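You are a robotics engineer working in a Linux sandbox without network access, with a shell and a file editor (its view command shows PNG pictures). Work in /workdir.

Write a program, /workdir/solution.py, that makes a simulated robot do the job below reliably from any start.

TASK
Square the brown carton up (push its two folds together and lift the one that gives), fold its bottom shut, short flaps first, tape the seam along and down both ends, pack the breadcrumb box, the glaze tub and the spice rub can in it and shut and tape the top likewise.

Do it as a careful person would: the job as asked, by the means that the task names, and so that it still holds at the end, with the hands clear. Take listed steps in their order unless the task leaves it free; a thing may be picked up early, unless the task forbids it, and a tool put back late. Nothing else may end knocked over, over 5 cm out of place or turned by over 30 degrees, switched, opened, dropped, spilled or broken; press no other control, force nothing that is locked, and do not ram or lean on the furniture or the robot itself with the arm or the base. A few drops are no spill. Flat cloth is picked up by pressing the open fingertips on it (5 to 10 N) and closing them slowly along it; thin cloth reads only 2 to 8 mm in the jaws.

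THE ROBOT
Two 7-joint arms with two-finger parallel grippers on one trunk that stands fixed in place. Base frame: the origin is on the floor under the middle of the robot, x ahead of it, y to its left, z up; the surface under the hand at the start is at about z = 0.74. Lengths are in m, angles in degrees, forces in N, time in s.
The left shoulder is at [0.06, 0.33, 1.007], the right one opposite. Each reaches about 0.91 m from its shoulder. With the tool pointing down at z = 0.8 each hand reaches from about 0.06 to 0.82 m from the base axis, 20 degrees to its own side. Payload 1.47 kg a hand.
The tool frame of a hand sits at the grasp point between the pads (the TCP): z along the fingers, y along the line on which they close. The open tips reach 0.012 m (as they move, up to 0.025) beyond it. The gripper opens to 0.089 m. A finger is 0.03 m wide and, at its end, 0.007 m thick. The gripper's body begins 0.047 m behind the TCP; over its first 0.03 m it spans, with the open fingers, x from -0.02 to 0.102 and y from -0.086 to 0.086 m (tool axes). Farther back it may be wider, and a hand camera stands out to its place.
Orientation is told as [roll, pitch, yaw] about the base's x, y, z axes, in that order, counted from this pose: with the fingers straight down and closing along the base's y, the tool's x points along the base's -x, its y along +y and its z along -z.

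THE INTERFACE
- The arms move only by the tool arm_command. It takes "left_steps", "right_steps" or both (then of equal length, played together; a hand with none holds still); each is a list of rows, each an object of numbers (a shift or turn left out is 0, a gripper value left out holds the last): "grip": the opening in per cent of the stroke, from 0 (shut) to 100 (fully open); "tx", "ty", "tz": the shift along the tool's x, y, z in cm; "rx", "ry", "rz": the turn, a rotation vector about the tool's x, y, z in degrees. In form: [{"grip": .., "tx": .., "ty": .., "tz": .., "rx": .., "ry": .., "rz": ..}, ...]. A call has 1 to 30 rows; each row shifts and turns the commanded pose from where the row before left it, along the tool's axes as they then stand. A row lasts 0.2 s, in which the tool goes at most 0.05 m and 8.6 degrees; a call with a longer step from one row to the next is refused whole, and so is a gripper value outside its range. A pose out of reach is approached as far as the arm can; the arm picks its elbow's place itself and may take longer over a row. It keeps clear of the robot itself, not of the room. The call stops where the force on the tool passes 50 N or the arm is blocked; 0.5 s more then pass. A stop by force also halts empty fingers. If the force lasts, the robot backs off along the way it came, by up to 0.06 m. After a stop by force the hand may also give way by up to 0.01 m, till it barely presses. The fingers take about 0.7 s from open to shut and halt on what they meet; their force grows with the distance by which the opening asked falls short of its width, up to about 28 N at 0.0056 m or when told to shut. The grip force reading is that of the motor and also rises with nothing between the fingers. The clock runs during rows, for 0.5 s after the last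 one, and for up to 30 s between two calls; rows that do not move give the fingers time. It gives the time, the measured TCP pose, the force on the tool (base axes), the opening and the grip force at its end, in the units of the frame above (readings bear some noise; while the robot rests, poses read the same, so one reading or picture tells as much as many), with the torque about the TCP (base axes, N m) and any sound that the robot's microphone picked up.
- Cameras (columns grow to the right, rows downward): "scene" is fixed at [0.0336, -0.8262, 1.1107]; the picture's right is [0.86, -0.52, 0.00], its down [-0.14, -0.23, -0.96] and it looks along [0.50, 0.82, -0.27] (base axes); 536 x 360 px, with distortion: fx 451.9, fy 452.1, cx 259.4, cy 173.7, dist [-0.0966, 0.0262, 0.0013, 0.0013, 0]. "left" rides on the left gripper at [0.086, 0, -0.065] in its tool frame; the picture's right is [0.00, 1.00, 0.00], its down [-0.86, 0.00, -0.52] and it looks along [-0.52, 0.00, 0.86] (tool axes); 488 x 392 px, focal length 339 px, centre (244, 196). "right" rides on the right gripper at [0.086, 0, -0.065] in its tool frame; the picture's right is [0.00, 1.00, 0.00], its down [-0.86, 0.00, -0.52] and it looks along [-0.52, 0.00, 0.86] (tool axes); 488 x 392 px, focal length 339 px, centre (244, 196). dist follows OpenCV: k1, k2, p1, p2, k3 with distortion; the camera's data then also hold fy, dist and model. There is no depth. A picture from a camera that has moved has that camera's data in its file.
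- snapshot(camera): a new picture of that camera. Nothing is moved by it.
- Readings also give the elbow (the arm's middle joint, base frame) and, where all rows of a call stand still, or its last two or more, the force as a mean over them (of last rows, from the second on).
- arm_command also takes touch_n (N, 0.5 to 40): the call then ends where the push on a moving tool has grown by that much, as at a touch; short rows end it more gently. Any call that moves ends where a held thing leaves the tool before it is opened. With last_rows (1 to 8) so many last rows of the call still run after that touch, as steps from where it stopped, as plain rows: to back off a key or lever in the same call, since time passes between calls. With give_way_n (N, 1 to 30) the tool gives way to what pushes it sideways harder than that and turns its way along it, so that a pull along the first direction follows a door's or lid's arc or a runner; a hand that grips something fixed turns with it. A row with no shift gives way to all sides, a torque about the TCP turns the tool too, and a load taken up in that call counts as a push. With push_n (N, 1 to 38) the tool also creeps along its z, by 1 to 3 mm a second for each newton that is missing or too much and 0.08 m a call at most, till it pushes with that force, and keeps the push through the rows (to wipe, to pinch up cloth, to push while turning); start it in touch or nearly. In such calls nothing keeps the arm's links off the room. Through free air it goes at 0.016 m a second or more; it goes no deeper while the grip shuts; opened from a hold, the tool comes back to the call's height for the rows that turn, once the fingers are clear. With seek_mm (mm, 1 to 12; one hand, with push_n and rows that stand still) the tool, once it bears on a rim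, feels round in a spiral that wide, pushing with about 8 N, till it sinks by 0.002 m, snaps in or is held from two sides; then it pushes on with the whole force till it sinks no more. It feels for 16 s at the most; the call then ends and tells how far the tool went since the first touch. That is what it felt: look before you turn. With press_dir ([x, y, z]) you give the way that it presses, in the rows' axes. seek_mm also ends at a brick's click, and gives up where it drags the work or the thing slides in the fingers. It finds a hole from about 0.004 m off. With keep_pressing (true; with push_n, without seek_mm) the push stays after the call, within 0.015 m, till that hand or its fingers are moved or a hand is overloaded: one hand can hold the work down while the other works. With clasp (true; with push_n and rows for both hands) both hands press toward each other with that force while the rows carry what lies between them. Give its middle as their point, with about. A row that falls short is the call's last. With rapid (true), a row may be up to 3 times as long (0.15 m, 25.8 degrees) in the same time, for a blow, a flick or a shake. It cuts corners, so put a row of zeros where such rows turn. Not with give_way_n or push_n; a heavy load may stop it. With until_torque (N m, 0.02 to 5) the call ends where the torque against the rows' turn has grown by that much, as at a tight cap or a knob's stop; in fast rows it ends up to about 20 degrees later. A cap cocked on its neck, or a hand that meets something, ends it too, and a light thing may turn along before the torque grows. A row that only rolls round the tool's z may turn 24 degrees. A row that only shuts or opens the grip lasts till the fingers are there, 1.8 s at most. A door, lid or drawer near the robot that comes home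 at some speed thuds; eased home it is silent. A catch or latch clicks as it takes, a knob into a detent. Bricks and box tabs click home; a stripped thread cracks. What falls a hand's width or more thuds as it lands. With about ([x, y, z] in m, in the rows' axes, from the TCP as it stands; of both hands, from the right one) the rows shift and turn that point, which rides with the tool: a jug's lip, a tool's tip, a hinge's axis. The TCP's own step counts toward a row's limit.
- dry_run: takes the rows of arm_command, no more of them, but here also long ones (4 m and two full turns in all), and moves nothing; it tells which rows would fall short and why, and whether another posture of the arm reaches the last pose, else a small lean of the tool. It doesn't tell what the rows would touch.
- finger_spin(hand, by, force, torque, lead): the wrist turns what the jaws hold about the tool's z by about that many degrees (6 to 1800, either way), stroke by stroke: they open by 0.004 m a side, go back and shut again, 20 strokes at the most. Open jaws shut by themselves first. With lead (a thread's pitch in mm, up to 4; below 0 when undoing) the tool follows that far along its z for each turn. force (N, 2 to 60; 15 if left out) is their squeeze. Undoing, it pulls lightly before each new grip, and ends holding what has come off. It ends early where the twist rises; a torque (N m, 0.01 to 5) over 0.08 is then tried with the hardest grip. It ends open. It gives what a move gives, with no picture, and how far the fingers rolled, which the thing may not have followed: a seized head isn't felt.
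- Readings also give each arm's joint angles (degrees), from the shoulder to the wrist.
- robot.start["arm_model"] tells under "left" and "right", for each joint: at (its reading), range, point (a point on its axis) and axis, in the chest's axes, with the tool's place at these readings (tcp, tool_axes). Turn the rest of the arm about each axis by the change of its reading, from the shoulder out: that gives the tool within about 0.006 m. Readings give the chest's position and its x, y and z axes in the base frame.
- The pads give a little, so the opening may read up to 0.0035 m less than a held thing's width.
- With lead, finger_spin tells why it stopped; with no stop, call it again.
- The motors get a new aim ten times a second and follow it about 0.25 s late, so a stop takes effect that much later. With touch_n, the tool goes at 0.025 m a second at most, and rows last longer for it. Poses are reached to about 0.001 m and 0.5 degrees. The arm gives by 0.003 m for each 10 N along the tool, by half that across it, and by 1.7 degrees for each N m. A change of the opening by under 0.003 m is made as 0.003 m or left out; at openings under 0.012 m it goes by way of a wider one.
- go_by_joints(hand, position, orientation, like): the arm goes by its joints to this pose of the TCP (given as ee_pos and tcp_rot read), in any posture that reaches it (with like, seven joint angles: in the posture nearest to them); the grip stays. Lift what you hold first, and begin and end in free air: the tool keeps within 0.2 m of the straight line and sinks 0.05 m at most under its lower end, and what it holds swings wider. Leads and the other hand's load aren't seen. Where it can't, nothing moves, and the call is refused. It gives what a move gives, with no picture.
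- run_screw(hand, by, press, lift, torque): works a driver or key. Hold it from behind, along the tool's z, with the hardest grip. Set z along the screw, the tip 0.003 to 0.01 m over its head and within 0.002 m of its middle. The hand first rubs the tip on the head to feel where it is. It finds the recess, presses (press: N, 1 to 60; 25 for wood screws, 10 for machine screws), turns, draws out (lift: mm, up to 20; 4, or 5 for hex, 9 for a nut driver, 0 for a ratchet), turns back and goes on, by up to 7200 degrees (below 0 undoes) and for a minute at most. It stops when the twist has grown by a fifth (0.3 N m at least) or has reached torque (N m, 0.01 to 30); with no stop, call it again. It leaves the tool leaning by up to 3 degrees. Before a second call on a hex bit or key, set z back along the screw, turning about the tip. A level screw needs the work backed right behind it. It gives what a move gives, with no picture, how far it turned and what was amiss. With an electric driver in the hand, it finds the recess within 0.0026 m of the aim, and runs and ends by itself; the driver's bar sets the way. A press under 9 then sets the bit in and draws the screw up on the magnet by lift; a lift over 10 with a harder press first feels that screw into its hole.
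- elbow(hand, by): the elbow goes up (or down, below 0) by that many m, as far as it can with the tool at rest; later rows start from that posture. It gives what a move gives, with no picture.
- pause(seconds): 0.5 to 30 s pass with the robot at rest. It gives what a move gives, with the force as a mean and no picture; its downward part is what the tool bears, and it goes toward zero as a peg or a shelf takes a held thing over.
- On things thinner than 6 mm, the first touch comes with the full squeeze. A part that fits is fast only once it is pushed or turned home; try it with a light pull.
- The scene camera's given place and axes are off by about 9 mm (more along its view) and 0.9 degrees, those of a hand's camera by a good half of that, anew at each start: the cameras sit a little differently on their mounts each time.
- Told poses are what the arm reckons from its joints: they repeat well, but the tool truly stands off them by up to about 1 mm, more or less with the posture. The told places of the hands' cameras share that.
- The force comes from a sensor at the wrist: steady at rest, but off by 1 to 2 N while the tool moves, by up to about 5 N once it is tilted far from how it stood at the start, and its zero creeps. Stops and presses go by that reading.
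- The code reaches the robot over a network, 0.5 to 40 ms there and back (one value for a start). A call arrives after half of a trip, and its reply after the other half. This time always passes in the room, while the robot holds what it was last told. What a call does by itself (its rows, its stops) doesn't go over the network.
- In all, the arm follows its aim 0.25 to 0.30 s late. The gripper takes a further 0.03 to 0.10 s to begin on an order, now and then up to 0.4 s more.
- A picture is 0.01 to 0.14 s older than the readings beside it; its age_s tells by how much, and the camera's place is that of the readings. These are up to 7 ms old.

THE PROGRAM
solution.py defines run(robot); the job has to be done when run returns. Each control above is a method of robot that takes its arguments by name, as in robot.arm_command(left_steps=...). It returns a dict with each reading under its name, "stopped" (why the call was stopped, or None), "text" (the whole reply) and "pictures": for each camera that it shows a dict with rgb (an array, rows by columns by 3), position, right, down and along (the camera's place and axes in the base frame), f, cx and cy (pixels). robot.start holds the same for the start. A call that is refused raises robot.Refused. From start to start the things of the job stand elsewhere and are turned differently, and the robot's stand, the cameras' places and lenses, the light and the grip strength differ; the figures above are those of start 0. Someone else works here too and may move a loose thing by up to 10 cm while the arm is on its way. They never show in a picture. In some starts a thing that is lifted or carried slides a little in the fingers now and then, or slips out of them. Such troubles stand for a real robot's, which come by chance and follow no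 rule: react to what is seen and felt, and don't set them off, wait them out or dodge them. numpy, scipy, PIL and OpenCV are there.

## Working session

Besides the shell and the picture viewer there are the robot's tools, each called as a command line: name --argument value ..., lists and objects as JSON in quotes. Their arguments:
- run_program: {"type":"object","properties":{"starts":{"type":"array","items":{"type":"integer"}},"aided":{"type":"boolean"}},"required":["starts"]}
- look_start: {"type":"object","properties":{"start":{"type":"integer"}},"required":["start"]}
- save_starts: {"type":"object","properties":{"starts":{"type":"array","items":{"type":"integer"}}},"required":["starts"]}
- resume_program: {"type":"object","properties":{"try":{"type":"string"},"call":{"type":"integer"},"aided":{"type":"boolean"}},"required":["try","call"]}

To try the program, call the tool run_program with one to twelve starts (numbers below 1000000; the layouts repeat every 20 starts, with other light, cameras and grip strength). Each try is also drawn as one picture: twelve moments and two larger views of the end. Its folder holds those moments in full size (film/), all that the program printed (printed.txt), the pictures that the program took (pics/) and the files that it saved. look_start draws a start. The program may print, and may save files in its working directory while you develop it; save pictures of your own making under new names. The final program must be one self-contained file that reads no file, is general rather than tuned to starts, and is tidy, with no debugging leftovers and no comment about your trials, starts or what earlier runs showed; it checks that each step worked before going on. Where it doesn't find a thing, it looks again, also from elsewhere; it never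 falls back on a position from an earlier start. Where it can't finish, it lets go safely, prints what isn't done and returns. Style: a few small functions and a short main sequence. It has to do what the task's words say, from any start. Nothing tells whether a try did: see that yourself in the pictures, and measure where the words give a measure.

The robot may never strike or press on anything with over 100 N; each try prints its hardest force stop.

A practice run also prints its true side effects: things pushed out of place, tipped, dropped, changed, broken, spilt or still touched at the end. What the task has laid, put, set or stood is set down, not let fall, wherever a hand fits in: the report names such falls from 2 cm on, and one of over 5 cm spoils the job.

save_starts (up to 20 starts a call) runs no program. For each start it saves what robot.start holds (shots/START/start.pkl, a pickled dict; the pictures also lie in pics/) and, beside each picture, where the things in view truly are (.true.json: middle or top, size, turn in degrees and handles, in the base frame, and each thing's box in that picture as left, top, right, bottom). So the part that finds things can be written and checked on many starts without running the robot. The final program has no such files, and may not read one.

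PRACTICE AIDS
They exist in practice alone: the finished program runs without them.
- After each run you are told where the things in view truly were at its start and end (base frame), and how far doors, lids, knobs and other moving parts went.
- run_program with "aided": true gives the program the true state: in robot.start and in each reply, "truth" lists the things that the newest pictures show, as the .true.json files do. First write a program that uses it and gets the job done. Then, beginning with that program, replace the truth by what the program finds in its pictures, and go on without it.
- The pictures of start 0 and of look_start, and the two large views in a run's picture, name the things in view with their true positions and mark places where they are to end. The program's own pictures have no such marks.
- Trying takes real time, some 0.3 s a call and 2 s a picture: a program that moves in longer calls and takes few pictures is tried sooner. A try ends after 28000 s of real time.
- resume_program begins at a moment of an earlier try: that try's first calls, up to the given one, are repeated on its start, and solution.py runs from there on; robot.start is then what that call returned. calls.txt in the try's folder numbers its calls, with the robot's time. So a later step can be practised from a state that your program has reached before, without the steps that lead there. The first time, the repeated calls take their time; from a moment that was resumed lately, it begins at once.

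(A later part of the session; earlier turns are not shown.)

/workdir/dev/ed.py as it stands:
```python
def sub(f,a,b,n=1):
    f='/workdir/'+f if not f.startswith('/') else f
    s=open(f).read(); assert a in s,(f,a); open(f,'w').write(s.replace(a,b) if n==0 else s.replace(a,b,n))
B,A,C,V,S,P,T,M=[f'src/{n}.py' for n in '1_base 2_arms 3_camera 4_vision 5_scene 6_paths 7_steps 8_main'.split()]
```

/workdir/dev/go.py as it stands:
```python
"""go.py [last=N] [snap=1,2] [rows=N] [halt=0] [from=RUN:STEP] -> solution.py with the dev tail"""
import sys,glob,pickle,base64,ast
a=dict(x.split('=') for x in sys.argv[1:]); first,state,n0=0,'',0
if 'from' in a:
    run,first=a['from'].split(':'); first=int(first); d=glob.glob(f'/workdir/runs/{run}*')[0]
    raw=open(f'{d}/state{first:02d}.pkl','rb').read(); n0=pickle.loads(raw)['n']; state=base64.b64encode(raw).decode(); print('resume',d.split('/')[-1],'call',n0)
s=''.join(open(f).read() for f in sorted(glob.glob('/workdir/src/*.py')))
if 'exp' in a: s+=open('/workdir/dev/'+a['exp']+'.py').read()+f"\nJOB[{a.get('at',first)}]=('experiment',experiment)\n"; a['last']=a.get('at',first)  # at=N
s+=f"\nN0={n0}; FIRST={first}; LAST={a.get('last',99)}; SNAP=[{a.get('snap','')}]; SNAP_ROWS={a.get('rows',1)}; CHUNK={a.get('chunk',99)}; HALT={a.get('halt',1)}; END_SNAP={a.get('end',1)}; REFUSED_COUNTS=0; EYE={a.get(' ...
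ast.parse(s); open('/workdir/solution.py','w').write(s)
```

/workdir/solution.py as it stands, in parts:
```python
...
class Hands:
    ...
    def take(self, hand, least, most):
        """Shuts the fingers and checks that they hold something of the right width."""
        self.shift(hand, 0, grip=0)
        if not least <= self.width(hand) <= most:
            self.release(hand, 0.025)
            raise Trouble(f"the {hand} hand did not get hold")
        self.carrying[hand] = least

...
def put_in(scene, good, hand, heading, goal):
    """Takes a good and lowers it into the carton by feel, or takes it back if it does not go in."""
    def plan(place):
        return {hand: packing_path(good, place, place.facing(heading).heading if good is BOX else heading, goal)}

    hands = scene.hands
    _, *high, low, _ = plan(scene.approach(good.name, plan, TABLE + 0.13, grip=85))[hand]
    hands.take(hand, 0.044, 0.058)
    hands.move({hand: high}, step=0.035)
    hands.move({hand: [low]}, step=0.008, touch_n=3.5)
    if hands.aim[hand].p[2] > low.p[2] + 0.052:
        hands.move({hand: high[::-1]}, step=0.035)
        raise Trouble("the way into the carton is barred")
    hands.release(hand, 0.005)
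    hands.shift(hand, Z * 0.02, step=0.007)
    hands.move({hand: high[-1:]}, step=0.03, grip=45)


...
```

run_program --starts '[44,19]' --aided true

```text
start 44: the program ran to its end; ended at 175 s after 104 calls; force stops 0; side effects: kit crumbs was dropped, not set down; kit glaze was dropped, not set down; kit rub was dropped, not set down; breadcrumb box was let fall 9 cm into its place; glaze tub was let fall 9 cm into its place; spice rub can was let fall 8 cm into its place; picture: runs/067_start44/film.png
truly, at the start (base frame, m): brown carton middle [0.421, 0.042, 0.742], turned -96.0 degrees; breadcrumb box middle [0.52, 0.402, 0.76], turned 174.0 degrees; brown carton inside top [0.377, 0.046, 0.818], turned -96.0 degrees; glaze tub middle [0.533, 0.195, 0.761], turned 77.0 degrees; spice rub can middle [0.377, 0.39, 0.758], turned 138.0 degrees; brown carton back top flap middle [0.494, -0.116, 0.751], turned to 0.0 degrees (shut 90.0, open 0.0); brown carton back wall middle [0.406, -0.107, 0.751], turned to 178.0 degrees (shut 90.0, open 0.0); brown carton front top flap middle [0.509, 0.033, 0.742], turned to 0.0 degrees (shut 90.0, open 0.0); brown carton left top flap middle [0.509, 0.063, 0.748], turned to 0.0 degrees (shut 90.0, open 0.0); brown carton left wall middle [0.424, 0.072, 0.748], turned to 2.0 degrees (shut 90.0, open 0.0); brown carton back bottom flap middle [0.318, -0.098, 0.751], turned to 0.0 degrees (shut 90.0, open 0.0); brown carton front bottom flap middle [0.333, 0.051, 0.742], turned to 0.0 degrees (shut 90.0, open 0.0); brown carton left bottom flap middle [0.34, 0.08, 0.748], turned to 0.0 degrees (shut 90.0, open 0.0); carton leaflet middle [0.795, -0.094, 0.873], turned -91.0 degrees; red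 tape gun middle [0.52, -0.402, 0.769], turned -1.0 degrees
truly, at the end (base frame, m): breadcrumb box middle [0.524, 0.448, 0.76], turned 175.0 degrees; brown carton inside top [0.377, 0.046, 0.818], turned -96.0 degrees; glaze tub middle [0.535, 0.23, 0.761], turned 76.0 degrees; spice rub can middle [0.384, 0.42, 0.758], turned 125.0 degrees; brown carton left bottom flap middle [0.34, 0.08, 0.748], turned to 0.0 degrees (shut 90.0, open 0.0); brown carton left wall middle [0.424, 0.072, 0.748], turned to 2.0 degrees (shut 90.0, open 0.0); brown carton left top flap middle [0.509, 0.063, 0.748], turned to 0.0 degrees (shut 90.0, open 0.0); brown carton front bottom flap middle [0.333, 0.051, 0.742], turned to 0.0 degrees (shut 90.0, open 0.0)
truly, parts that move: brown carton back top flap turns from 90 (shut) to 0 (open) degrees: 0 at the start, 0 to 0 on the way, 0 at the end; brown carton back wall turns from 90 (shut) to 0 (open) degrees: 178 at the start, 178 to 178 on the way, 178 at the end; brown carton front top flap turns from 90 (shut) to 0 (open) degrees: 0 at the start, 0 to 0 on the way, 0 at the end; brown carton left top flap turns from 90 (shut) to 0 (open) degrees: 0 at the start, 0 to 0 on the way, 0 at the end; brown carton left wall turns from 90 (shut) to 0 (open) degrees: 2 at the start, 2 to 2 on the way, 2 at the end; brown carton back bottom flap turns from 90 (shut) to 0 (open) degrees: 0 at the start, 0 to 0 on the way, 0 at the end; brown carton front bottom flap turns from 90 (shut) to 0 (open) degrees: 0 at the start, 0 to 0 on the way, 0 at the end; brown carton left bottom flap turns from 90 (shut) to 0 (open) degrees: 0 at the start, 0 to 0 on the way, 0 at the end

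start 19: the program ran to its end; ended at 205 s after 115 calls; force stops 0; side effects: kit crumbs was dropped, not set down; kit rub was dropped, not set down; breadcrumb box was let fall 7 cm into its place; spice rub can was let fall 7 cm into its place; picture: runs/067_start19/film.png
truly, at the start (base frame, m): brown carton middle [0.536, 0.066, 0.742], turned -82.0 degrees; breadcrumb box middle [0.544, 0.357, 0.76], turned -170.0 degrees; brown carton inside top [0.491, 0.06, 0.818], turned -82.0 degrees; glaze tub middle [0.369, 0.251, 0.761], turned -141.0 degrees; spice rub can middle [0.487, 0.272, 0.758], turned 171.0 degrees; brown carton back bottom flap middle [0.468, -0.094, 0.751], turned to 0.0 degrees (shut 90.0, open 0.0); brown carton back wall middle [0.556, -0.082, 0.751], turned to 178.0 degrees (shut 90.0, open 0.0); brown carton front bottom flap middle [0.448, 0.054, 0.742], turned to 0.0 degrees (shut 90.0, open 0.0); brown carton left bottom flap middle [0.447, 0.084, 0.748], turned to 0.0 degrees (shut 90.0, open 0.0); brown carton left wall middle [0.531, 0.096, 0.748], turned to 2.0 degrees (shut 90.0, open 0.0); brown carton right bottom flap middle [0.477, -0.124, 0.744], turned to -0.0 degrees (shut 90.0, open 0.0); brown carton back top flap middle [0.644, -0.07, 0.751], turned to 0.0 degrees (shut 90.0, open 0.0); brown carton left top flap middle [0.615, 0.108, 0.748], turned to 0.0 degrees (shut 90.0, open 0.0); brown carton front top flap middle [0.623, 0.079, 0.742], turned to 0.0 degrees (shut 90.0, open 0.0); brown carton right top flap middle [0.645, -0.1, 0.744], turned to -0.0 degrees (shut 90.0, open 0.0); carton leaflet middle [0.781, 0.045, 0.873], turned -84.0 degrees
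truly, at the end (base frame, m): breadcrumb box middle [0.537, 0.399, 0.76], turned -170.0 degrees; brown carton inside top [0.491, 0.06, 0.818], turned -82.0 degrees; glaze tub middle [0.43, 0.286, 0.761], turned -131.0 degrees; spice rub can middle [0.5, 0.303, 0.758], turned -177.0 degrees; brown carton left wall middle [0.531, 0.096, 0.748], turned to 2.0 degrees (shut 90.0, open 0.0); brown carton left top flap middle [0.615, 0.108, 0.748], turned to 0.0 degrees (shut 90.0, open 0.0); brown carton left bottom flap middle [0.447, 0.084, 0.748], turned to 0.0 degrees (shut 90.0, open 0.0); brown carton front top flap middle [0.623, 0.079, 0.742], turned to 0.0 degrees (shut 90.0, open 0.0); brown carton front bottom flap middle [0.448, 0.054, 0.742], turned to 0.0 degrees (shut 90.0, open 0.0); carton leaflet middle [0.781, 0.045, 0.873], turned -84.0 degrees; red tape gun middle [0.486, -0.3, 0.769], turned 14.0 degrees
truly, parts that move: brown carton back bottom flap turns from 90 (shut) to 0 (open) degrees: 0 at the start, 0 to 0 on the way, 0 at the end; brown carton back wall turns from 90 (shut) to 0 (open) degrees: 178 at the start, 178 to 178 on the way, 178 at the end; brown carton front bottom flap turns from 90 (shut) to 0 (open) degrees: 0 at the start, 0 to 0 on the way, 0 at the end; brown carton left bottom flap turns from 90 (shut) to 0 (open) degrees: 0 at the start, 0 to 0 on the way, 0 at the end; brown carton left wall turns from 90 (shut) to 0 (open) degrees: 2 at the start, 2 to 2 on the way, 2 at the end; brown carton right bottom flap turns from 90 (shut) to 0 (open) degrees: -0 at the start, -0 to -0 on the way, -0 at the end; brown carton back top flap turns from 90 (shut) to 0 (open) degrees: 0 at the start, 0 to 0 on the way, 0 at the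 end; brown carton left top flap turns from 90 (shut) to 0 (open) degrees: 0 at the start, 0 to 0 on the way, 0 at the end
```

```bash
cd /workdir && for d in runs/067*; do echo "== $d"; grep -h "FAILED\|LIFTED\|PRINT\|!!!!\|experiment>find>identify\|lift>" $d/log.txt | grep -v "^[0-9]" | sed 's/ from \[[^]]*\]//' | cut -c1-170; done
```

```text
== runs/067_start19
   FIT#8 experiment>find>identify breadcrumb box[0/1] 0.94 [   0.537    0.4   -169.21 ] (2 views 0.1s) TRUE [0.537, 0.399, 0.76] yaw=-170.0 tilt=0
   FIT#9 experiment>lift>still_there breadcrumb box[0/1] 0.98 [   0.538    0.398 -169.495] (1 views 0.0s) TRUE [0.537, 0.399, 0.76] yaw=-170.0 tilt=0
   FIT#10 experiment>lift>still_there breadcrumb box[0/1] 0.98 [   0.538    0.398 -169.873] (1 views 0.0s) TRUE [0.537, 0.399, 0.76] yaw=-170.0 tilt=0
LIFTED breadcrumb box 0.0514 [0.536, 0.399, 0.96] yaw=-170.0 tilt=0
   FIT#13 experiment>find>identify glaze tub[0/1] 0.93 [  0.379   0.284 -97.5  ] (2 views 0.1s) TRUE [0.379, 0.287, 0.761] yaw=-132.0 tilt=0
   FIT#14 experiment>lift>still_there glaze tub[0/1] 0.95 [  0.382   0.283 -97.5  ] (1 views 0.0s) TRUE [0.379, 0.287, 0.761] yaw=-132.0 tilt=0
   FIT#15 experiment>lift>find>identify glaze tub[0/1] 0.94 [  0.431   0.284 -97.5  ] (2 views 0.1s) TRUE [0.43, 0.286, 0.761] yaw=-131.0 tilt=0
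   FIT#16 experiment>lift>still_there glaze tub[0/1] 0.96 [  0.432   0.282 -97.5  ] (1 views 0.1s) TRUE [0.43, 0.286, 0.761] yaw=-131.0 tilt=0
   FIT#17 experiment>lift>still_there glaze tub[0/1] 0.93 [  0.433   0.281 -97.5  ] (1 views 0.1s) TRUE [0.43, 0.286, 0.761] yaw=-131.0 tilt=0
LIFTED glaze tub 0.0536 [0.429, 0.286, 0.961] yaw=-131.0 tilt=0
   FIT#20 experiment>find>identify spice rub can[0/1] 0.92 [  0.501   0.301 -97.5  ] (2 views 0.1s) TRUE [0.501, 0.303, 0.758] yaw=-176.0 tilt=0
   FIT#21 experiment>lift>still_there spice rub can[0/1] 0.97 [  0.503   0.3   -97.5  ] (1 views 0.1s) TRUE [0.501, 0.303, 0.758] yaw=-176.0 tilt=0
   FIT#22 experiment>lift>still_there spice rub can[0/1] 0.87 [  0.505   0.297 -97.5  ] (1 views 0.1s) TRUE [0.501, 0.303, 0.758] yaw=-176.0 tilt=0
LIFTED spice rub can 0.0511 [0.5, 0.303, 0.958] yaw=-177.0 tilt=0
== runs/067_start44
   FIT#8 experiment>find>identify breadcrumb box[0/1] 0.93 [   0.524    0.448 -185.241] (2 views 0.1s) TRUE [0.524, 0.447, 0.76] yaw=175.0 tilt=0
   FIT#9 experiment>lift>still_there breadcrumb box[0/1] 0.98 [   0.523    0.448 -184.835] (1 views 0.0s) TRUE [0.524, 0.447, 0.76] yaw=175.0 tilt=0
   FIT#10 experiment>lift>still_there breadcrumb box[0/1] 0.98 [   0.522    0.449 -185.266] (1 views 0.1s) TRUE [0.524, 0.447, 0.76] yaw=175.0 tilt=0
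LIFTED breadcrumb box 0.0511 [0.523, 0.448, 0.96] yaw=175.0 tilt=0
   FIT#13 experiment>find>identify glaze tub[0/1] 0.93 [  0.535   0.232 -97.5  ] (2 views 0.1s) TRUE [0.535, 0.231, 0.761] yaw=76.0 tilt=0
   FIT#14 experiment>lift>still_there glaze tub[0/1] 0.97 [  0.537   0.23  -97.5  ] (1 views 0.1s) TRUE [0.535, 0.231, 0.761] yaw=76.0 tilt=0
   FIT#15 experiment>lift>still_there glaze tub[0/1] 0.95 [  0.538   0.228 -97.5  ] (1 views 0.1s) TRUE [0.535, 0.231, 0.761] yaw=76.0 tilt=0
LIFTED glaze tub 0.0535 [0.535, 0.23, 0.961] yaw=76.0 tilt=0
   FIT#18 experiment>find>identify spice rub can[0/1] 0.90 [  0.384   0.417 -97.5  ] (2 views 0.1s) TRUE [0.384, 0.422, 0.758] yaw=125.0 tilt=0
   FIT#19 experiment>lift>still_there spice rub can[0/1] 0.97 [  0.385   0.421 -97.5  ] (1 views 0.1s) TRUE [0.384, 0.422, 0.758] yaw=125.0 tilt=0
   FIT#20 experiment>lift>still_there spice rub can[0/1] 0.95 [  0.387   0.419 -97.5  ] (1 views 0.1s) TRUE [0.384, 0.422, 0.758] yaw=125.0 tilt=0
LIFTED spice rub can 0.0511 [0.383, 0.42, 0.958] yaw=125.0 tilt=0
```

```bash
cd /workdir && cat > tmp/e.py <<'EOF'
exec(open('dev/ed.py').read())
sub(T,"hands.take(hand, 0.031, 0.06)      # it may lie on its side after a fall","hands.take(hand, 0.044, 0.058)")
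EOF
python3 tmp/e.py; python3 dev/go.py halt=0 shows=1 end=0 && grep -c experiment solution.py; grep -n "hands.take(hand, 0.04" solution.py
```

```text
0
1357:    hands.take(hand, 0.044, 0.058)
```

run_program --starts '[52,53,54,55,56,57,58,59,62,63,4,26]' --aided true

```text
start 52: the program ran to its end; ended at 939 s after 523 calls; force stops 0; side effects: none; picture: runs/068_start52/film.png
truly, at the start (base frame, m): brown carton middle [0.565, -0.075, 0.742], turned -109.0 degrees; breadcrumb box middle [0.474, 0.108, 0.76], turned -171.0 degrees; brown carton inside top [0.523, -0.06, 0.818], turned -109.0 degrees; glaze tub middle [0.446, 0.2, 0.761], turned 49.0 degrees; spice rub can middle [0.668, 0.189, 0.758], turned 104.0 degrees; brown carton back bottom flap middle [0.432, -0.187, 0.751], turned to 0.0 degrees (shut 90.0, open 0.0); brown carton right bottom flap middle [0.426, -0.217, 0.744], turned to -0.0 degrees (shut 90.0, open 0.0); brown carton front bottom flap middle [0.481, -0.046, 0.742], turned to 0.0 degrees (shut 90.0, open 0.0); brown carton back wall middle [0.516, -0.216, 0.751], turned to 178.0 degrees (shut 90.0, open 0.0); brown carton left bottom flap middle [0.495, -0.018, 0.748], turned to 0.0 degrees (shut 90.0, open 0.0); brown carton right wall middle [0.506, -0.245, 0.744], turned to 2.0 degrees (shut 90.0, open 0.0); brown carton left wall middle [0.575, -0.046, 0.748], turned to 2.0 degrees (shut 90.0, open 0.0); brown carton back top flap middle [0.6, -0.245, 0.751], turned to 0.0 degrees (shut 90.0, open 0.0); brown carton right top flap middle [0.587, -0.273, 0.744], turned to -0.0 degrees (shut 90.0, open 0.0); brown carton front top flap middle [0.649, -0.104, 0.742], turned to 0.0 degrees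 (shut 90.0, open 0.0); brown carton left top flap middle [0.655, -0.074, 0.748], turned to 0.0 degrees (shut 90.0, open 0.0)
truly, at the end (base frame, m): brown carton middle [0.509, -0.183, 0.792], turned -171.0 degrees; brown carton front top flap middle [0.503, -0.145, 0.843], turned to 90.2 degrees (shut 90.0, open 0.0); brown carton right top flap middle [0.426, -0.117, 0.839], turned to 89.9 degrees (shut 90.0, open 0.0); brown carton left top flap middle [0.562, -0.099, 0.839], turned to 89.9 degrees (shut 90.0, open 0.0); brown carton back top flap middle [0.485, -0.07, 0.843], turned to 90.2 degrees (shut 90.0, open 0.0); red tape gun middle [0.561, -0.482, 0.769], turned 11.0 degrees; brown carton right wall middle [0.388, -0.124, 0.792], turned to 87.5 degrees (shut 90.0, open 0.0); brown carton left wall middle [0.599, -0.091, 0.792], turned to 87.5 degrees (shut 90.0, open 0.0); brown carton back wall middle [0.479, -0.032, 0.792], turned to 92.5 degrees (shut 90.0, open 0.0)
truly, parts that move: brown carton back bottom flap turns from 90 (shut) to 0 (open) degrees: 0 at the start, -2 to 90.3 on the way, 90 at the end; brown carton right bottom flap turns from 90 (shut) to 0 (open) degrees: -0 at the start, -0 to 140.6 on the way, 89.7 at the end; brown carton front bottom flap turns from 90 (shut) to 0 (open) degrees: 0 at the start, 0 to 90.3 on the way, 90 at the end; brown carton back wall turns from 90 (shut) to 0 (open) degrees: 178 at the start, 45 to 178 on the way, 92.5 at the end; brown carton left bottom flap turns from 90 (shut) to 0 (open) degrees: 0 at the start, 0 to 125.4 on the way, 89.7 at the end; brown carton right wall turns from 90 (shut) to 0 (open) degrees: 2 at the start, 2 to 135 on the way, 87.5 at the end; brown carton left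 wall turns from 90 (shut) to 0 (open) degrees: 2 at the start, 2 to 135 on the way, 87.5 at the end; brown carton back top flap turns from 90 (shut) to 0 (open) degrees: 0 at the start, -46.4 to 90.3 on the way, 90.2 at the end

start 53: the program ran to its end; ended at 922 s after 489 calls; force stops 0; side effects: none; picture: runs/068_start53/film.png
truly, at the start (base frame, m): brown carton middle [0.485, -0.113, 0.742], turned -83.0 degrees; breadcrumb box middle [0.422, 0.082, 0.76], turned 53.0 degrees; brown carton inside top [0.441, -0.118, 0.818], turned -83.0 degrees; glaze tub middle [0.575, 0.11, 0.761], turned 133.0 degrees; spice rub can middle [0.486, 0.219, 0.758], turned 28.0 degrees; brown carton back bottom flap middle [0.414, -0.272, 0.751], turned to 0.0 degrees (shut 90.0, open 0.0); brown carton back wall middle [0.502, -0.262, 0.751], turned to 178.0 degrees (shut 90.0, open 0.0); brown carton right bottom flap middle [0.421, -0.302, 0.744], turned to -0.0 degrees (shut 90.0, open 0.0); brown carton front bottom flap middle [0.397, -0.123, 0.742], turned to 0.0 degrees (shut 90.0, open 0.0); brown carton left wall middle [0.482, -0.083, 0.748], turned to 2.0 degrees (shut 90.0, open 0.0); brown carton left bottom flap middle [0.398, -0.093, 0.748], turned to 0.0 degrees (shut 90.0, open 0.0); brown carton right wall middle [0.506, -0.292, 0.744], turned to 2.0 degrees (shut 90.0, open 0.0); brown carton left top flap middle [0.566, -0.074, 0.748], turned to 0.0 degrees (shut 90.0, open 0.0); brown carton back top flap middle [0.591, -0.252, 0.751], turned to 0.0 degrees (shut 90.0, open 0.0); brown carton right top flap middle [0.59, -0.283, 0.744], turned to -0.0 degrees (shut 90.0, open 0.0); brown carton front top flap middle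 [0.574, -0.103, 0.742], turned to 0.0 degrees (shut 90.0, open 0.0)
truly, at the end (base frame, m): brown carton middle [0.559, -0.157, 0.792], turned -87.0 degrees; breadcrumb box middle [0.422, 0.082, 0.76], turned 53.0 degrees; brown carton inside top [0.482, -0.161, 0.748], turned -87.0 degrees; glaze tub middle [0.575, 0.11, 0.761], turned 133.0 degrees; spice rub can middle [0.486, 0.219, 0.758], turned 28.0 degrees; brown carton right top flap middle [0.489, -0.271, 0.878], turned to -0.0 degrees (shut 90.0, open 0.0); brown carton back top flap middle [0.392, -0.172, 0.879], turned to -22.6 degrees (shut 90.0, open 0.0); brown carton left top flap middle [0.477, -0.058, 0.878], turned to 0.6 degrees (shut 90.0, open 0.0); brown carton front top flap middle [0.574, -0.156, 0.878], turned to -22.5 degrees (shut 90.0, open 0.0); brown carton right wall middle [0.488, -0.271, 0.793], turned to 87.5 degrees (shut 90.0, open 0.0); brown carton back wall middle [0.406, -0.171, 0.793], turned to 92.5 degrees (shut 90.0, open 0.0); brown carton left wall middle [0.477, -0.057, 0.793], turned to 87.5 degrees (shut 90.0, open 0.0); brown carton right bottom flap middle [0.485, -0.233, 0.746], turned to 89.8 degrees (shut 90.0, open 0.0); red tape gun middle [0.582, -0.45, 0.769], turned 0.0 degrees; brown carton back bottom flap middle [0.444, -0.169, 0.742], turned to 89.7 degrees (shut 90.0, open 0.0); brown carton front bottom flap middle [0.521, -0.159, 0.742], turned to 90.1 degrees (shut 90.0, open 0.0)
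truly, parts that move: brown carton back bottom flap turns from 90 (shut) to 0 (open) degrees: 0 at the start, -0.8 to 90.3 on the way, 89.7 at the end; brown carton back wall turns from 90 (shut) to 0 (open) degrees: 178 at the start, 45 to 178 on the way, 92.5 at the end; brown carton right bottom flap turns from 90 (shut) to 0 (open) degrees: -0 at the start, -0 to 132.1 on the way, 89.8 at the end; brown carton front bottom flap turns from 90 (shut) to 0 (open) degrees: 0 at the start, 0 to 90.3 on the way, 90.1 at the end; brown carton left wall turns from 90 (shut) to 0 (open) degrees: 2 at the start, 2 to 135 on the way, 87.5 at the end; brown carton left bottom flap turns from 90 (shut) to 0 (open) degrees: 0 at the start, 0 to 133.6 on the way, 89.8 at the end; brown carton right wall turns from 90 (shut) to 0 (open) degrees: 2 at the start, 2 to 135 on the way, 87.5 at the end; brown carton left top flap turns from 90 (shut) to 0 (open) degrees: 0 at the start, 0 to 0.6 on the way, 0.6 at the end
Trying to spread the top's long flaps: the left hand fell short of its aim.
Trying to spread the top's long flaps: the left hand fell short of its aim.
Trying to spread the top's long flaps: the left arm has no posture for its next path.
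Trying to spread the top's long flaps: the hands did not get to the carton.
Trying to spread the top's long flaps: the hands did not get to the carton.
Not done: spread the top's long flaps; pack the breadcrumb box; pack the glaze tub; pack the spice rub can; raise the top's long flaps; fold the top's short flaps; turn the top's seam to the tape gun; fold the top's long flaps; tape the top; put the tape gun back

start 54: the program ran to its end; ended at 940 s after 519 calls; force stops 0; side effects: none; picture: runs/068_start54/film.png
truly, at the start (base frame, m): brown carton middle [0.463, -0.029, 0.742], turned -120.0 degrees; breadcrumb box middle [0.597, 0.256, 0.76], turned -118.0 degrees; brown carton inside top [0.425, -0.006, 0.818], turned -120.0 degrees; glaze tub middle [0.453, 0.158, 0.761], turned -107.0 degrees; spice rub can middle [0.285, 0.258, 0.758], turned -127.0 degrees; brown carton left wall middle [0.479, -0.003, 0.748], turned to 2.0 degrees (shut 90.0, open 0.0); brown carton left top flap middle [0.552, -0.046, 0.748], turned to 0.0 degrees (shut 90.0, open 0.0); brown carton back wall middle [0.388, -0.158, 0.751], turned to 178.0 degrees (shut 90.0, open 0.0); brown carton front top flap middle [0.54, -0.074, 0.742], turned to 0.0 degrees (shut 90.0, open 0.0); brown carton back top flap middle [0.464, -0.203, 0.751], turned to 0.0 degrees (shut 90.0, open 0.0); brown carton left bottom flap middle [0.405, 0.04, 0.748], turned to 0.0 degrees (shut 90.0, open 0.0); brown carton front bottom flap middle [0.387, 0.016, 0.742], turned to 0.0 degrees (shut 90.0, open 0.0); brown carton back bottom flap middle [0.311, -0.113, 0.751], turned to 0.0 degrees (shut 90.0, open 0.0); carton leaflet middle [0.744, -0.082, 0.873], turned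 -102.0 degrees; red tape gun middle [0.403, -0.411, 0.769], turned 27.0 degrees
truly, at the end (base frame, m): brown carton middle [0.456, -0.172, 0.792], turned -165.0 degrees; brown carton front top flap middle [0.446, -0.136, 0.843], turned to 90.2 degrees (shut 90.0, open 0.0); red tape gun middle [0.404, -0.412, 0.769], turned 28.0 degrees; brown carton left top flap middle [0.5, -0.083, 0.839], turned to 89.9 degrees (shut 90.0, open 0.0); brown carton right top flap middle [0.367, -0.115, 0.839], turned to 89.9 degrees (shut 90.0, open 0.0); brown carton back top flap middle [0.42, -0.063, 0.843], turned to 90.2 degrees (shut 90.0, open 0.0); brown carton left wall middle [0.537, -0.071, 0.792], turned to 87.5 degrees (shut 90.0, open 0.0); brown carton right wall middle [0.33, -0.126, 0.792], turned to 87.5 degrees (shut 90.0, open 0.0); brown carton back wall middle [0.41, -0.026, 0.792], turned to 92.5 degrees (shut 90.0, open 0.0); carton leaflet middle [0.744, -0.082, 0.873], turned -102.0 degrees
truly, parts that move: brown carton left wall turns from 90 (shut) to 0 (open) degrees: 2 at the start, 2 to 135.1 on the way, 87.5 at the end; brown carton left top flap turns from 90 (shut) to 0 (open) degrees: 0 at the start, 0 to 122.6 on the way, 89.9 at the end; brown carton back wall turns from 90 (shut) to 0 (open) degrees: 178 at the start, 45 to 178 on the way, 92.5 at the end; brown carton front top flap turns from 90 (shut) to 0 (open) degrees: 0 at the start, -42.4 to 90.3 on the way, 90.2 at the end; brown carton back top flap turns from 90 (shut) to 0 (open) degrees: 0 at the start, -45.2 to 90.3 on the way, 90.2 at the end; brown carton left bottom flap turns from 90 (shut) to 0 (open) degrees: 0 at the start, 0 to 132.5 on the way, 89.7 at the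 end; brown carton front bottom flap turns from 90 (shut) to 0 (open) degrees: 0 at the start, 0 to 90.3 on the way, 90 at the end; brown carton back bottom flap turns from 90 (shut) to 0 (open) degrees: 0 at the start, -2.1 to 90.3 on the way, 90 at the end

start 55: the program ran to its end; ended at 977 s after 550 calls; force stops 0; side effects: none; picture: runs/068_start55/film.png
truly, at the start (base frame, m): brown carton middle [0.536, -0.008, 0.742], turned -89.0 degrees; breadcrumb box middle [0.343, 0.095, 0.76], turned 179.0 degrees; brown carton inside top [0.491, -0.008, 0.818], turned -89.0 degrees; glaze tub middle [0.385, 0.2, 0.761], turned 85.0 degrees; spice rub can middle [0.562, 0.229, 0.758], turned 91.0 degrees; brown carton left bottom flap middle [0.451, 0.022, 0.748], turned to 0.0 degrees (shut 90.0, open 0.0); brown carton back bottom flap middle [0.448, -0.158, 0.751], turned to 0.0 degrees (shut 90.0, open 0.0); brown carton left wall middle [0.535, 0.023, 0.748], turned to 2.0 degrees (shut 90.0, open 0.0); brown carton right bottom flap middle [0.453, -0.188, 0.744], turned to -0.0 degrees (shut 90.0, open 0.0); brown carton front bottom flap middle [0.447, -0.008, 0.742], turned to 0.0 degrees (shut 90.0, open 0.0); brown carton back wall middle [0.537, -0.157, 0.751], turned to 178.0 degrees (shut 90.0, open 0.0); brown carton left top flap middle [0.62, 0.023, 0.748], turned to 0.0 degrees (shut 90.0, open 0.0); brown carton right wall middle [0.537, -0.188, 0.744], turned to 2.0 degrees (shut 90.0, open 0.0); brown carton front top flap middle [0.625, -0.007, 0.742], turned to 0.0 degrees (shut 90.0, open 0.0); red tape gun middle [0.449, -0.361, 0.769], turned 8.0 degrees; brown carton back top flap middle [0.626, -0.157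, 0.751], turned to 0.0 degrees (shut 90.0, open 0.0)
truly, at the end (base frame, m): brown carton middle [0.507, -0.185, 0.792], turned -172.0 degrees; brown carton front top flap middle [0.501, -0.147, 0.843], turned to 90.2 degrees (shut 90.0, open 0.0); red tape gun middle [0.457, -0.359, 0.769], turned 8.0 degrees; brown carton right top flap middle [0.424, -0.118, 0.839], turned to 90.0 degrees (shut 90.0, open 0.0); brown carton left top flap middle [0.56, -0.101, 0.839], turned to 90.0 degrees (shut 90.0, open 0.0); brown carton back top flap middle [0.483, -0.071, 0.843], turned to 90.3 degrees (shut 90.0, open 0.0); brown carton right wall middle [0.386, -0.125, 0.792], turned to 87.4 degrees (shut 90.0, open 0.0); brown carton left wall middle [0.598, -0.093, 0.792], turned to 87.4 degrees (shut 90.0, open 0.0); brown carton back wall middle [0.478, -0.034, 0.792], turned to 92.6 degrees (shut 90.0, open 0.0)
truly, parts that move: brown carton left bottom flap turns from 90 (shut) to 0 (open) degrees: 0 at the start, 0 to 132.6 on the way, 89.7 at the end; brown carton back bottom flap turns from 90 (shut) to 0 (open) degrees: 0 at the start, -2.1 to 90.3 on the way, 90 at the end; brown carton left wall turns from 90 (shut) to 0 (open) degrees: 2 at the start, 2 to 135.1 on the way, 87.4 at the end; brown carton right bottom flap turns from 90 (shut) to 0 (open) degrees: -0 at the start, -0 to 133.3 on the way, 89.7 at the end; brown carton front bottom flap turns from 90 (shut) to 0 (open) degrees: 0 at the start, 0 to 90.3 on the way, 90 at the end; brown carton back wall turns from 90 (shut) to 0 (open) degrees: 178 at the start, 45 to 178 on the way, 92.6 at the end; brown carton left top flap turns from 90 (shut) to 0 (open) degrees: 0 at the start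, 0 to 123.3 on the way, 90 at the end; brown carton right wall turns from 90 (shut) to 0 (open) degrees: 2 at the start, 2 to 135 on the way, 87.4 at the end

start 56: the program ran to its end; ended at 972 s after 524 calls; force stops 0; side effects: none; picture: runs/068_start56/film.png
truly, at the start (base frame, m): brown carton middle [0.483, -0.009, 0.742], turned -88.0 degrees; breadcrumb box middle [0.511, 0.209, 0.76], turned -34.0 degrees; brown carton inside top [0.439, -0.01, 0.818], turned -88.0 degrees; glaze tub middle [0.304, 0.211, 0.761], turned 55.0 degrees; spice rub can middle [0.323, 0.093, 0.758], turned -46.0 degrees; brown carton back wall middle [0.489, -0.158, 0.751], turned to 178.0 degrees (shut 90.0, open 0.0); brown carton back bottom flap middle [0.4, -0.161, 0.751], turned to 0.0 degrees (shut 90.0, open 0.0); brown carton left wall middle [0.482, 0.022, 0.748], turned to 2.0 degrees (shut 90.0, open 0.0); brown carton front bottom flap middle [0.394, -0.012, 0.742], turned to 0.0 degrees (shut 90.0, open 0.0); brown carton left bottom flap middle [0.397, 0.019, 0.748], turned to 0.0 degrees (shut 90.0, open 0.0); brown carton right wall middle [0.49, -0.189, 0.744], turned to 2.0 degrees (shut 90.0, open 0.0); brown carton right bottom flap middle [0.405, -0.191, 0.744], turned to -0.0 degrees (shut 90.0, open 0.0); brown carton back top flap middle [0.577, -0.155, 0.751], turned to 0.0 degrees (shut 90.0, open 0.0); brown carton front top flap middle [0.572, -0.005, 0.742], turned to 0.0 degrees (shut 90.0, open 0.0); brown carton left top flap middle [0.567, 0.025, 0.748], turned to 0.0 degrees (shut 90.0, open 0.0); brown carton right top flap middle [0.575, -0.185, 0.744], turned to -0.0 degrees (shut 90.0, open 0.0)
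truly, at the end (base frame, m): brown carton middle [0.446, -0.141, 0.792], turned -160.0 degrees; brown carton front top flap middle [0.433, -0.105, 0.843], turned to 90.2 degrees (shut 90.0, open 0.0); red tape gun middle [0.575, -0.466, 0.769], turned 15.0 degrees; brown carton right top flap middle [0.351, -0.092, 0.839], turned to 89.9 degrees (shut 90.0, open 0.0); brown carton left top flap middle [0.481, -0.047, 0.839], turned to 89.9 degrees (shut 90.0, open 0.0); brown carton back top flap middle [0.4, -0.034, 0.843], turned to 90.2 degrees (shut 90.0, open 0.0); carton leaflet middle [0.728, -0.11, 0.873], turned -85.0 degrees; brown carton right wall middle [0.316, -0.106, 0.792], turned to 87.5 degrees (shut 90.0, open 0.0); brown carton left wall middle [0.517, -0.033, 0.792], turned to 87.5 degrees (shut 90.0, open 0.0)
truly, parts that move: brown carton back wall turns from 90 (shut) to 0 (open) degrees: 178 at the start, 45 to 178 on the way, 92.5 at the end; brown carton back bottom flap turns from 90 (shut) to 0 (open) degrees: 0 at the start, -0.7 to 90.3 on the way, 90 at the end; brown carton left wall turns from 90 (shut) to 0 (open) degrees: 2 at the start, 2 to 135.1 on the way, 87.5 at the end; brown carton front bottom flap turns from 90 (shut) to 0 (open) degrees: 0 at the start, 0 to 90.3 on the way, 90 at the end; brown carton left bottom flap turns from 90 (shut) to 0 (open) degrees: 0 at the start, 0 to 133.8 on the way, 89.7 at the end; brown carton right wall turns from 90 (shut) to 0 (open) degrees: 2 at the start, 2 to 135 on the way, 87.5 at the end; brown carton right bottom flap turns from 90 (shut) to 0 (open) degrees: -0 at the start, -0 to 133.5 on the way, 89.7 at the end; brown carton back top flap turns from 90 (shut) to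 0 (open) degrees: 0 at the start, -48.2 to 90.3 on the way, 90.2 at the end

start 57: the program ran to its end; ended at 1357 s after 704 calls; force stops 0; side effects: none; picture: runs/068_start57/film.png
truly, at the start (base frame, m): brown carton middle [0.472, -0.002, 0.742], turned -80.0 degrees; breadcrumb box middle [0.511, 0.353, 0.76], turned 175.0 degrees; brown carton inside top [0.428, -0.01, 0.818], turned -80.0 degrees; glaze tub middle [0.699, 0.237, 0.761], turned 1.0 degrees; spice rub can middle [0.577, 0.175, 0.758], turned 57.0 degrees; brown carton left bottom flap middle [0.383, 0.012, 0.748], turned to 0.0 degrees (shut 90.0, open 0.0); brown carton front bottom flap middle [0.384, -0.018, 0.742], turned to 0.0 degrees (shut 90.0, open 0.0); brown carton back bottom flap middle [0.411, -0.166, 0.751], turned to 0.0 degrees (shut 90.0, open 0.0); brown carton left wall middle [0.466, 0.027, 0.748], turned to 2.0 degrees (shut 90.0, open 0.0); brown carton back wall middle [0.499, -0.15, 0.751], turned to 178.0 degrees (shut 90.0, open 0.0); brown carton right bottom flap middle [0.42, -0.195, 0.744], turned to -0.0 degrees (shut 90.0, open 0.0); brown carton right wall middle [0.504, -0.18, 0.744], turned to 2.0 degrees (shut 90.0, open 0.0); brown carton left top flap middle [0.55, 0.042, 0.748], turned to 0.0 degrees (shut 90.0, open 0.0); brown carton front top flap middle [0.559, 0.013, 0.742], turned to 0.0 degrees (shut 90.0, open 0.0); brown carton back top flap middle [0.586, -0.134, 0.751], turned to 0.0 degrees (shut 90.0, open 0.0); brown carton right top flap middle [0.587, -0.164, 0.744], turned to -0.0 degrees (shut 90.0, open 0.0)
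truly, at the end (base frame, m): brown carton middle [0.506, -0.183, 0.792], turned -170.0 degrees; brown carton front top flap middle [0.5, -0.145, 0.843], turned to 90.2 degrees (shut 90.0, open 0.0); brown carton right top flap middle [0.422, -0.118, 0.839], turned to 89.9 degrees (shut 90.0, open 0.0); brown carton left top flap middle [0.558, -0.097, 0.839], turned to 89.9 degrees (shut 90.0, open 0.0); red tape gun middle [0.63, -0.379, 0.769], turned 6.0 degrees; brown carton back top flap middle [0.48, -0.07, 0.843], turned to 90.2 degrees (shut 90.0, open 0.0); brown carton right wall middle [0.385, -0.126, 0.792], turned to 87.5 degrees (shut 90.0, open 0.0); brown carton left wall middle [0.595, -0.089, 0.792], turned to 87.5 degrees (shut 90.0, open 0.0); brown carton back wall middle [0.474, -0.032, 0.792], turned to 92.5 degrees (shut 90.0, open 0.0)
truly, parts that move: brown carton left bottom flap turns from 90 (shut) to 0 (open) degrees: 0 at the start, 0 to 132.9 on the way, 89.7 at the end; brown carton front bottom flap turns from 90 (shut) to 0 (open) degrees: 0 at the start, 0 to 90.3 on the way, 90 at the end; brown carton back bottom flap turns from 90 (shut) to 0 (open) degrees: 0 at the start, -2.2 to 90.3 on the way, 90 at the end; brown carton left wall turns from 90 (shut) to 0 (open) degrees: 2 at the start, 2 to 135.1 on the way, 87.5 at the end; brown carton back wall turns from 90 (shut) to 0 (open) degrees: 178 at the start, 45 to 178 on the way, 92.5 at the end; brown carton right bottom flap turns from 90 (shut) to 0 (open) degrees: -0 at the start, -0 to 131.6 on the way, 89.7 at the end; brown carton right wall turns from 90 (shut) to 0 (open) degrees: 2 at the start, 2 to 135 on the way, 87.5 at the end; brown carton left top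 flap turns from 90 (shut) to 0 (open) degrees: 0 at the start, 0 to 116.1 on the way, 89.9 at the end
Trying to pack the glaze tub: the glaze tub was not found.
Broke off: the glaze tub was not found.
Trying to pack the spice rub can: the spice rub can is not in the carton.
Broke off: the spice rub can was not found.
Trying to fold the top's short flaps: the carton was not found.

start 58: the program ran to its end; ended at 405 s after 241 calls; force stops 0; side effects: none; picture: runs/068_start58/film.png
truly, at the start (base frame, m): brown carton middle [0.447, -0.071, 0.742], turned -105.0 degrees; breadcrumb box middle [0.314, 0.137, 0.76], turned -82.0 degrees; brown carton inside top [0.404, -0.059, 0.818], turned -105.0 degrees; glaze tub middle [0.437, 0.143, 0.761], turned -179.0 degrees; spice rub can middle [0.356, 0.241, 0.758], turned -142.0 degrees; brown carton back wall middle [0.408, -0.216, 0.751], turned to 178.0 degrees (shut 90.0, open 0.0); brown carton left wall middle [0.454, -0.042, 0.748], turned to 2.0 degrees (shut 90.0, open 0.0); brown carton back top flap middle [0.494, -0.238, 0.751], turned to 0.0 degrees (shut 90.0, open 0.0); brown carton front top flap middle [0.533, -0.093, 0.742], turned to 0.0 degrees (shut 90.0, open 0.0); brown carton left top flap middle [0.537, -0.063, 0.748], turned to 0.0 degrees (shut 90.0, open 0.0); brown carton right wall middle [0.401, -0.245, 0.744], turned to 2.0 degrees (shut 90.0, open 0.0); brown carton back bottom flap middle [0.323, -0.193, 0.751], turned to 0.0 degrees (shut 90.0, open 0.0); brown carton front bottom flap middle [0.361, -0.048, 0.742], turned to 0.0 degrees (shut 90.0, open 0.0); brown carton left bottom flap middle [0.372, -0.02, 0.748], turned to 0.0 degrees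 (shut 90.0, open 0.0); brown carton right top flap middle [0.483, -0.267, 0.744], turned to -0.0 degrees (shut 90.0, open 0.0); brown carton right bottom flap middle [0.319, -0.223, 0.744], turned to -0.0 degrees (shut 90.0, open 0.0)
truly, at the end (base frame, m): brown carton middle [0.391, -0.024, 0.866], turned -161.0 degrees; breadcrumb box middle [0.314, 0.137, 0.76], turned -82.0 degrees; glaze tub middle [0.437, 0.143, 0.761], turned -179.0 degrees; spice rub can middle [0.356, 0.241, 0.758], turned -142.0 degrees; brown carton back bottom flap middle [0.425, -0.142, 0.94], turned to 53.2 degrees (shut 90.0, open 0.0); brown carton front bottom flap middle [0.401, -0.053, 0.94], turned to 53.1 degrees (shut 90.0, open 0.0); brown carton left bottom flap middle [0.477, -0.073, 0.914], turned to 88.8 degrees (shut 90.0, open 0.0); brown carton back wall middle [0.435, -0.171, 0.866], turned to 92.6 degrees (shut 90.0, open 0.0); brown carton right bottom flap middle [0.348, -0.121, 0.914], turned to 88.8 degrees (shut 90.0, open 0.0); brown carton left wall middle [0.514, -0.062, 0.866], turned to 87.4 degrees (shut 90.0, open 0.0); brown carton right wall middle [0.312, -0.132, 0.866], turned to 87.4 degrees (shut 90.0, open 0.0); brown carton back top flap middle [0.435, -0.17, 0.778], turned to 1.3 degrees (shut 90.0, open 0.0); brown carton front top flap middle [0.391, -0.024, 0.778], turned to 0.2 degrees (shut 90.0, open 0.0); red tape gun middle [0.52, -0.196, 0.767], turned 29.0 degrees; brown carton left top flap middle [0.514, -0.062, 0.782], turned to 0.0 degrees (shut 90.0, open 0.0); brown carton right top flap middle [0.312, -0.132, 0.782], turned to -0.0 degrees (shut 90.0, open 0.0)
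truly, parts that move: brown carton back wall turns from 90 (shut) to 0 (open) degrees: 178 at the start, 45 to 178 on the way, 92.6 at the end; brown carton left wall turns from 90 (shut) to 0 (open) degrees: 2 at the start, 2 to 135.1 on the way, 87.4 at the end; brown carton back top flap turns from 90 (shut) to 0 (open) degrees: 0 at the start, 0 to 4.1 on the way, 1.3 at the end; brown carton front top flap turns from 90 (shut) to 0 (open) degrees: 0 at the start, -1.7 to 0.8 on the way, 0.2 at the end; brown carton left top flap turns from 90 (shut) to 0 (open) degrees: 0 at the start, 0 to 0 on the way, 0 at the end; brown carton right wall turns from 90 (shut) to 0 (open) degrees: 2 at the start, 2 to 135 on the way, 87.4 at the end; brown carton back bottom flap turns from 90 (shut) to 0 (open) degrees: 0 at the start, -2.1 to 90.3 on the way, 53.2 at the end; brown carton front bottom flap turns from 90 (shut) to 0 (open) degrees: 0 at the start, 0 to 90.3 on the way, 53.1 at the end
Trying to tape the bottom: a thing slipped out of the right hand.
Trying to tape the bottom: the tape gun was not found.
Trying to tape the bottom: the tape gun was not found.
Trying to tape the bottom: the tape gun was not found.
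Trying to tape the bottom: the tape gun was not found.
Not done: tape the bottom; put the tape gun back; lay the carton over; stand it top up; spread the top's long flaps; pack the breadcrumb box; pack the glaze tub; pack the spice rub can; raise the top's long flaps; fold the top's short flaps; turn the top's seam to the tape gun; fold the top's long flaps; tape the top; put the tape gun back

start 59: the program ran to its end; ended at 1022 s after 565 calls; force stops 0; side effects: none; picture: runs/068_start59/film.png
truly, at the start (base frame, m): brown carton middle [0.535, 0.067, 0.742], turned -82.0 degrees; breadcrumb box middle [0.544, 0.357, 0.76], turned -170.0 degrees; brown carton inside top [0.491, 0.06, 0.818], turned -82.0 degrees; glaze tub middle [0.369, 0.251, 0.761], turned -141.0 degrees; spice rub can middle [0.487, 0.272, 0.758], turned 171.0 degrees; brown carton back bottom flap middle [0.469, -0.094, 0.751], turned to 0.0 degrees (shut 90.0, open 0.0); brown carton back wall middle [0.556, -0.082, 0.751], turned to 178.0 degrees (shut 90.0, open 0.0); brown carton front bottom flap middle [0.448, 0.054, 0.742], turned to 0.0 degrees (shut 90.0, open 0.0); brown carton left bottom flap middle [0.447, 0.085, 0.748], turned to 0.0 degrees (shut 90.0, open 0.0); brown carton left wall middle [0.531, 0.097, 0.748], turned to 2.0 degrees (shut 90.0, open 0.0); brown carton back top flap middle [0.644, -0.069, 0.751], turned to 0.0 degrees (shut 90.0, open 0.0); red tape gun middle [0.486, -0.299, 0.769], turned 14.0 degrees; brown carton front top flap middle [0.623, 0.079, 0.742], turned to 0.0 degrees (shut 90.0, open 0.0); brown carton left top flap middle [0.615, 0.108, 0.748], turned to 0.0 degrees (shut 90.0, open 0.0); carton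 leaflet middle [0.781, 0.045, 0.873], turned -84.0 degrees
truly, at the end (base frame, m): brown carton middle [0.508, -0.133, 0.792], turned -166.0 degrees; red tape gun middle [0.49, -0.296, 0.769], turned 14.0 degrees; brown carton front top flap middle [0.499, -0.096, 0.843], turned to 90.2 degrees (shut 90.0, open 0.0); brown carton right top flap middle [0.419, -0.075, 0.839], turned to 90.0 degrees (shut 90.0, open 0.0); brown carton left top flap middle [0.553, -0.044, 0.839], turned to 90.0 degrees (shut 90.0, open 0.0); brown carton back top flap middle [0.473, -0.023, 0.843], turned to 90.3 degrees (shut 90.0, open 0.0); brown carton right wall middle [0.383, -0.086, 0.792], turned to 87.6 degrees (shut 90.0, open 0.0); brown carton left wall middle [0.59, -0.033, 0.792], turned to 87.6 degrees (shut 90.0, open 0.0); brown carton back wall middle [0.464, 0.014, 0.792], turned to 92.4 degrees (shut 90.0, open 0.0)
truly, parts that move: brown carton back bottom flap turns from 90 (shut) to 0 (open) degrees: 0 at the start, -2.2 to 90.3 on the way, 90 at the end; brown carton back wall turns from 90 (shut) to 0 (open) degrees: 178 at the start, 45 to 178 on the way, 92.4 at the end; brown carton front bottom flap turns from 90 (shut) to 0 (open) degrees: 0 at the start, 0 to 90.3 on the way, 90 at the end; brown carton left bottom flap turns from 90 (shut) to 0 (open) degrees: 0 at the start, 0 to 136 on the way, 89.7 at the end; brown carton left wall turns from 90 (shut) to 0 (open) degrees: 2 at the start, 2 to 135.1 on the way, 87.6 at the end; brown carton back top flap turns from 90 (shut) to 0 (open) degrees: 0 at the start, -45.4 to 90.3 on the way, 90.3 at the end; brown carton front top flap turns from 90 (shut) to 0 (open) degrees: 0 at the start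, -43.9 to 90.3 on the way, 90.2 at the end; brown carton left top flap turns from 90 (shut) to 0 (open) degrees: 0 at the start, 0 to 124.3 on the way, 90 at the end

start 62: the program ran to its end; ended at 1007 s after 544 calls; force stops 0; side effects: none; picture: runs/068_start62/film.png
truly, at the start (base frame, m): breadcrumb box middle [0.269, 0.131, 0.76], turned -114.0 degrees; brown carton inside top [0.274, -0.096, 0.818], turned -79.0 degrees; glaze tub middle [0.442, 0.134, 0.761], turned 12.0 degrees; spice rub can middle [0.429, 0.243, 0.758], turned -160.0 degrees; brown carton back top flap middle [0.433, -0.218, 0.751], turned to 0.0 degrees (shut 90.0, open 0.0); brown carton front top flap middle [0.405, -0.071, 0.742], turned to 0.0 degrees (shut 90.0, open 0.0); brown carton left top flap middle [0.395, -0.042, 0.748], turned to 0.0 degrees (shut 90.0, open 0.0); brown carton back wall middle [0.346, -0.235, 0.751], turned to 178.0 degrees (shut 90.0, open 0.0); brown carton left wall middle [0.312, -0.058, 0.748], turned to 2.0 degrees (shut 90.0, open 0.0); carton leaflet middle [0.693, -0.057, 0.873], turned -84.0 degrees; brown carton back bottom flap middle [0.259, -0.252, 0.751], turned to 0.0 degrees (shut 90.0, open 0.0); brown carton front bottom flap middle [0.23, -0.105, 0.742], turned to 0.0 degrees (shut 90.0, open 0.0); brown carton left bottom flap middle [0.228, -0.075, 0.748], turned to 0.0 degrees (shut 90.0, open 0.0); red tape gun middle [0.508, -0.499, 0.769], turned -6.0 degrees
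truly, at the end (base frame, m): brown carton middle [0.413, -0.099, 0.792], turned -153.0 degrees; red tape gun middle [0.513, -0.496, 0.769], turned -5.0 degrees; brown carton front top flap middle [0.395, -0.065, 0.843], turned to 90.2 degrees (shut 90.0, open 0.0); brown carton right top flap middle [0.313, -0.062, 0.839], turned to 89.9 degrees (shut 90.0, open 0.0); brown carton left top flap middle [0.437, -0.002, 0.839], turned to 89.9 degrees (shut 90.0, open 0.0); carton leaflet middle [0.693, -0.057, 0.873], turned -84.0 degrees; brown carton back top flap middle [0.355, 0.001, 0.843], turned to 90.2 degrees (shut 90.0, open 0.0); brown carton right wall middle [0.28, -0.08, 0.792], turned to 87.6 degrees (shut 90.0, open 0.0); brown carton left wall middle [0.471, 0.016, 0.792], turned to 87.6 degrees (shut 90.0, open 0.0)
truly, parts that move: brown carton back top flap turns from 90 (shut) to 0 (open) degrees: 0 at the start, -45.7 to 90.3 on the way, 90.2 at the end; brown carton front top flap turns from 90 (shut) to 0 (open) degrees: 0 at the start, -43.9 to 90.3 on the way, 90.2 at the end; brown carton left top flap turns from 90 (shut) to 0 (open) degrees: 0 at the start, 0 to 122.7 on the way, 89.9 at the end; brown carton back wall turns from 90 (shut) to 0 (open) degrees: 178 at the start, 45 to 178 on the way, 92.4 at the end; brown carton left wall turns from 90 (shut) to 0 (open) degrees: 2 at the start, 2 to 135.1 on the way, 87.6 at the end; brown carton back bottom flap turns from 90 (shut) to 0 (open) degrees: 0 at the start, -2.1 to 90.3 on the way, 90 at the end; brown carton front bottom flap turns from 90 (shut) to 0 (open) degrees: 0 at the start, 0 to 90.3 on the way, 90 at the end; brown carton left bottom flap turns from 90 (shut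) to 0 (open) degrees: 0 at the start, 0 to 135.2 on the way, 89.7 at the end
Broke off: a thing slipped out of the left hand.
Trying to pack the breadcrumb box: the breadcrumb box is not in the carton.

start 63: the program ran to its end; ended at 925 s after 518 calls; force stops 0; side effects: none; picture: runs/068_start63/film.png
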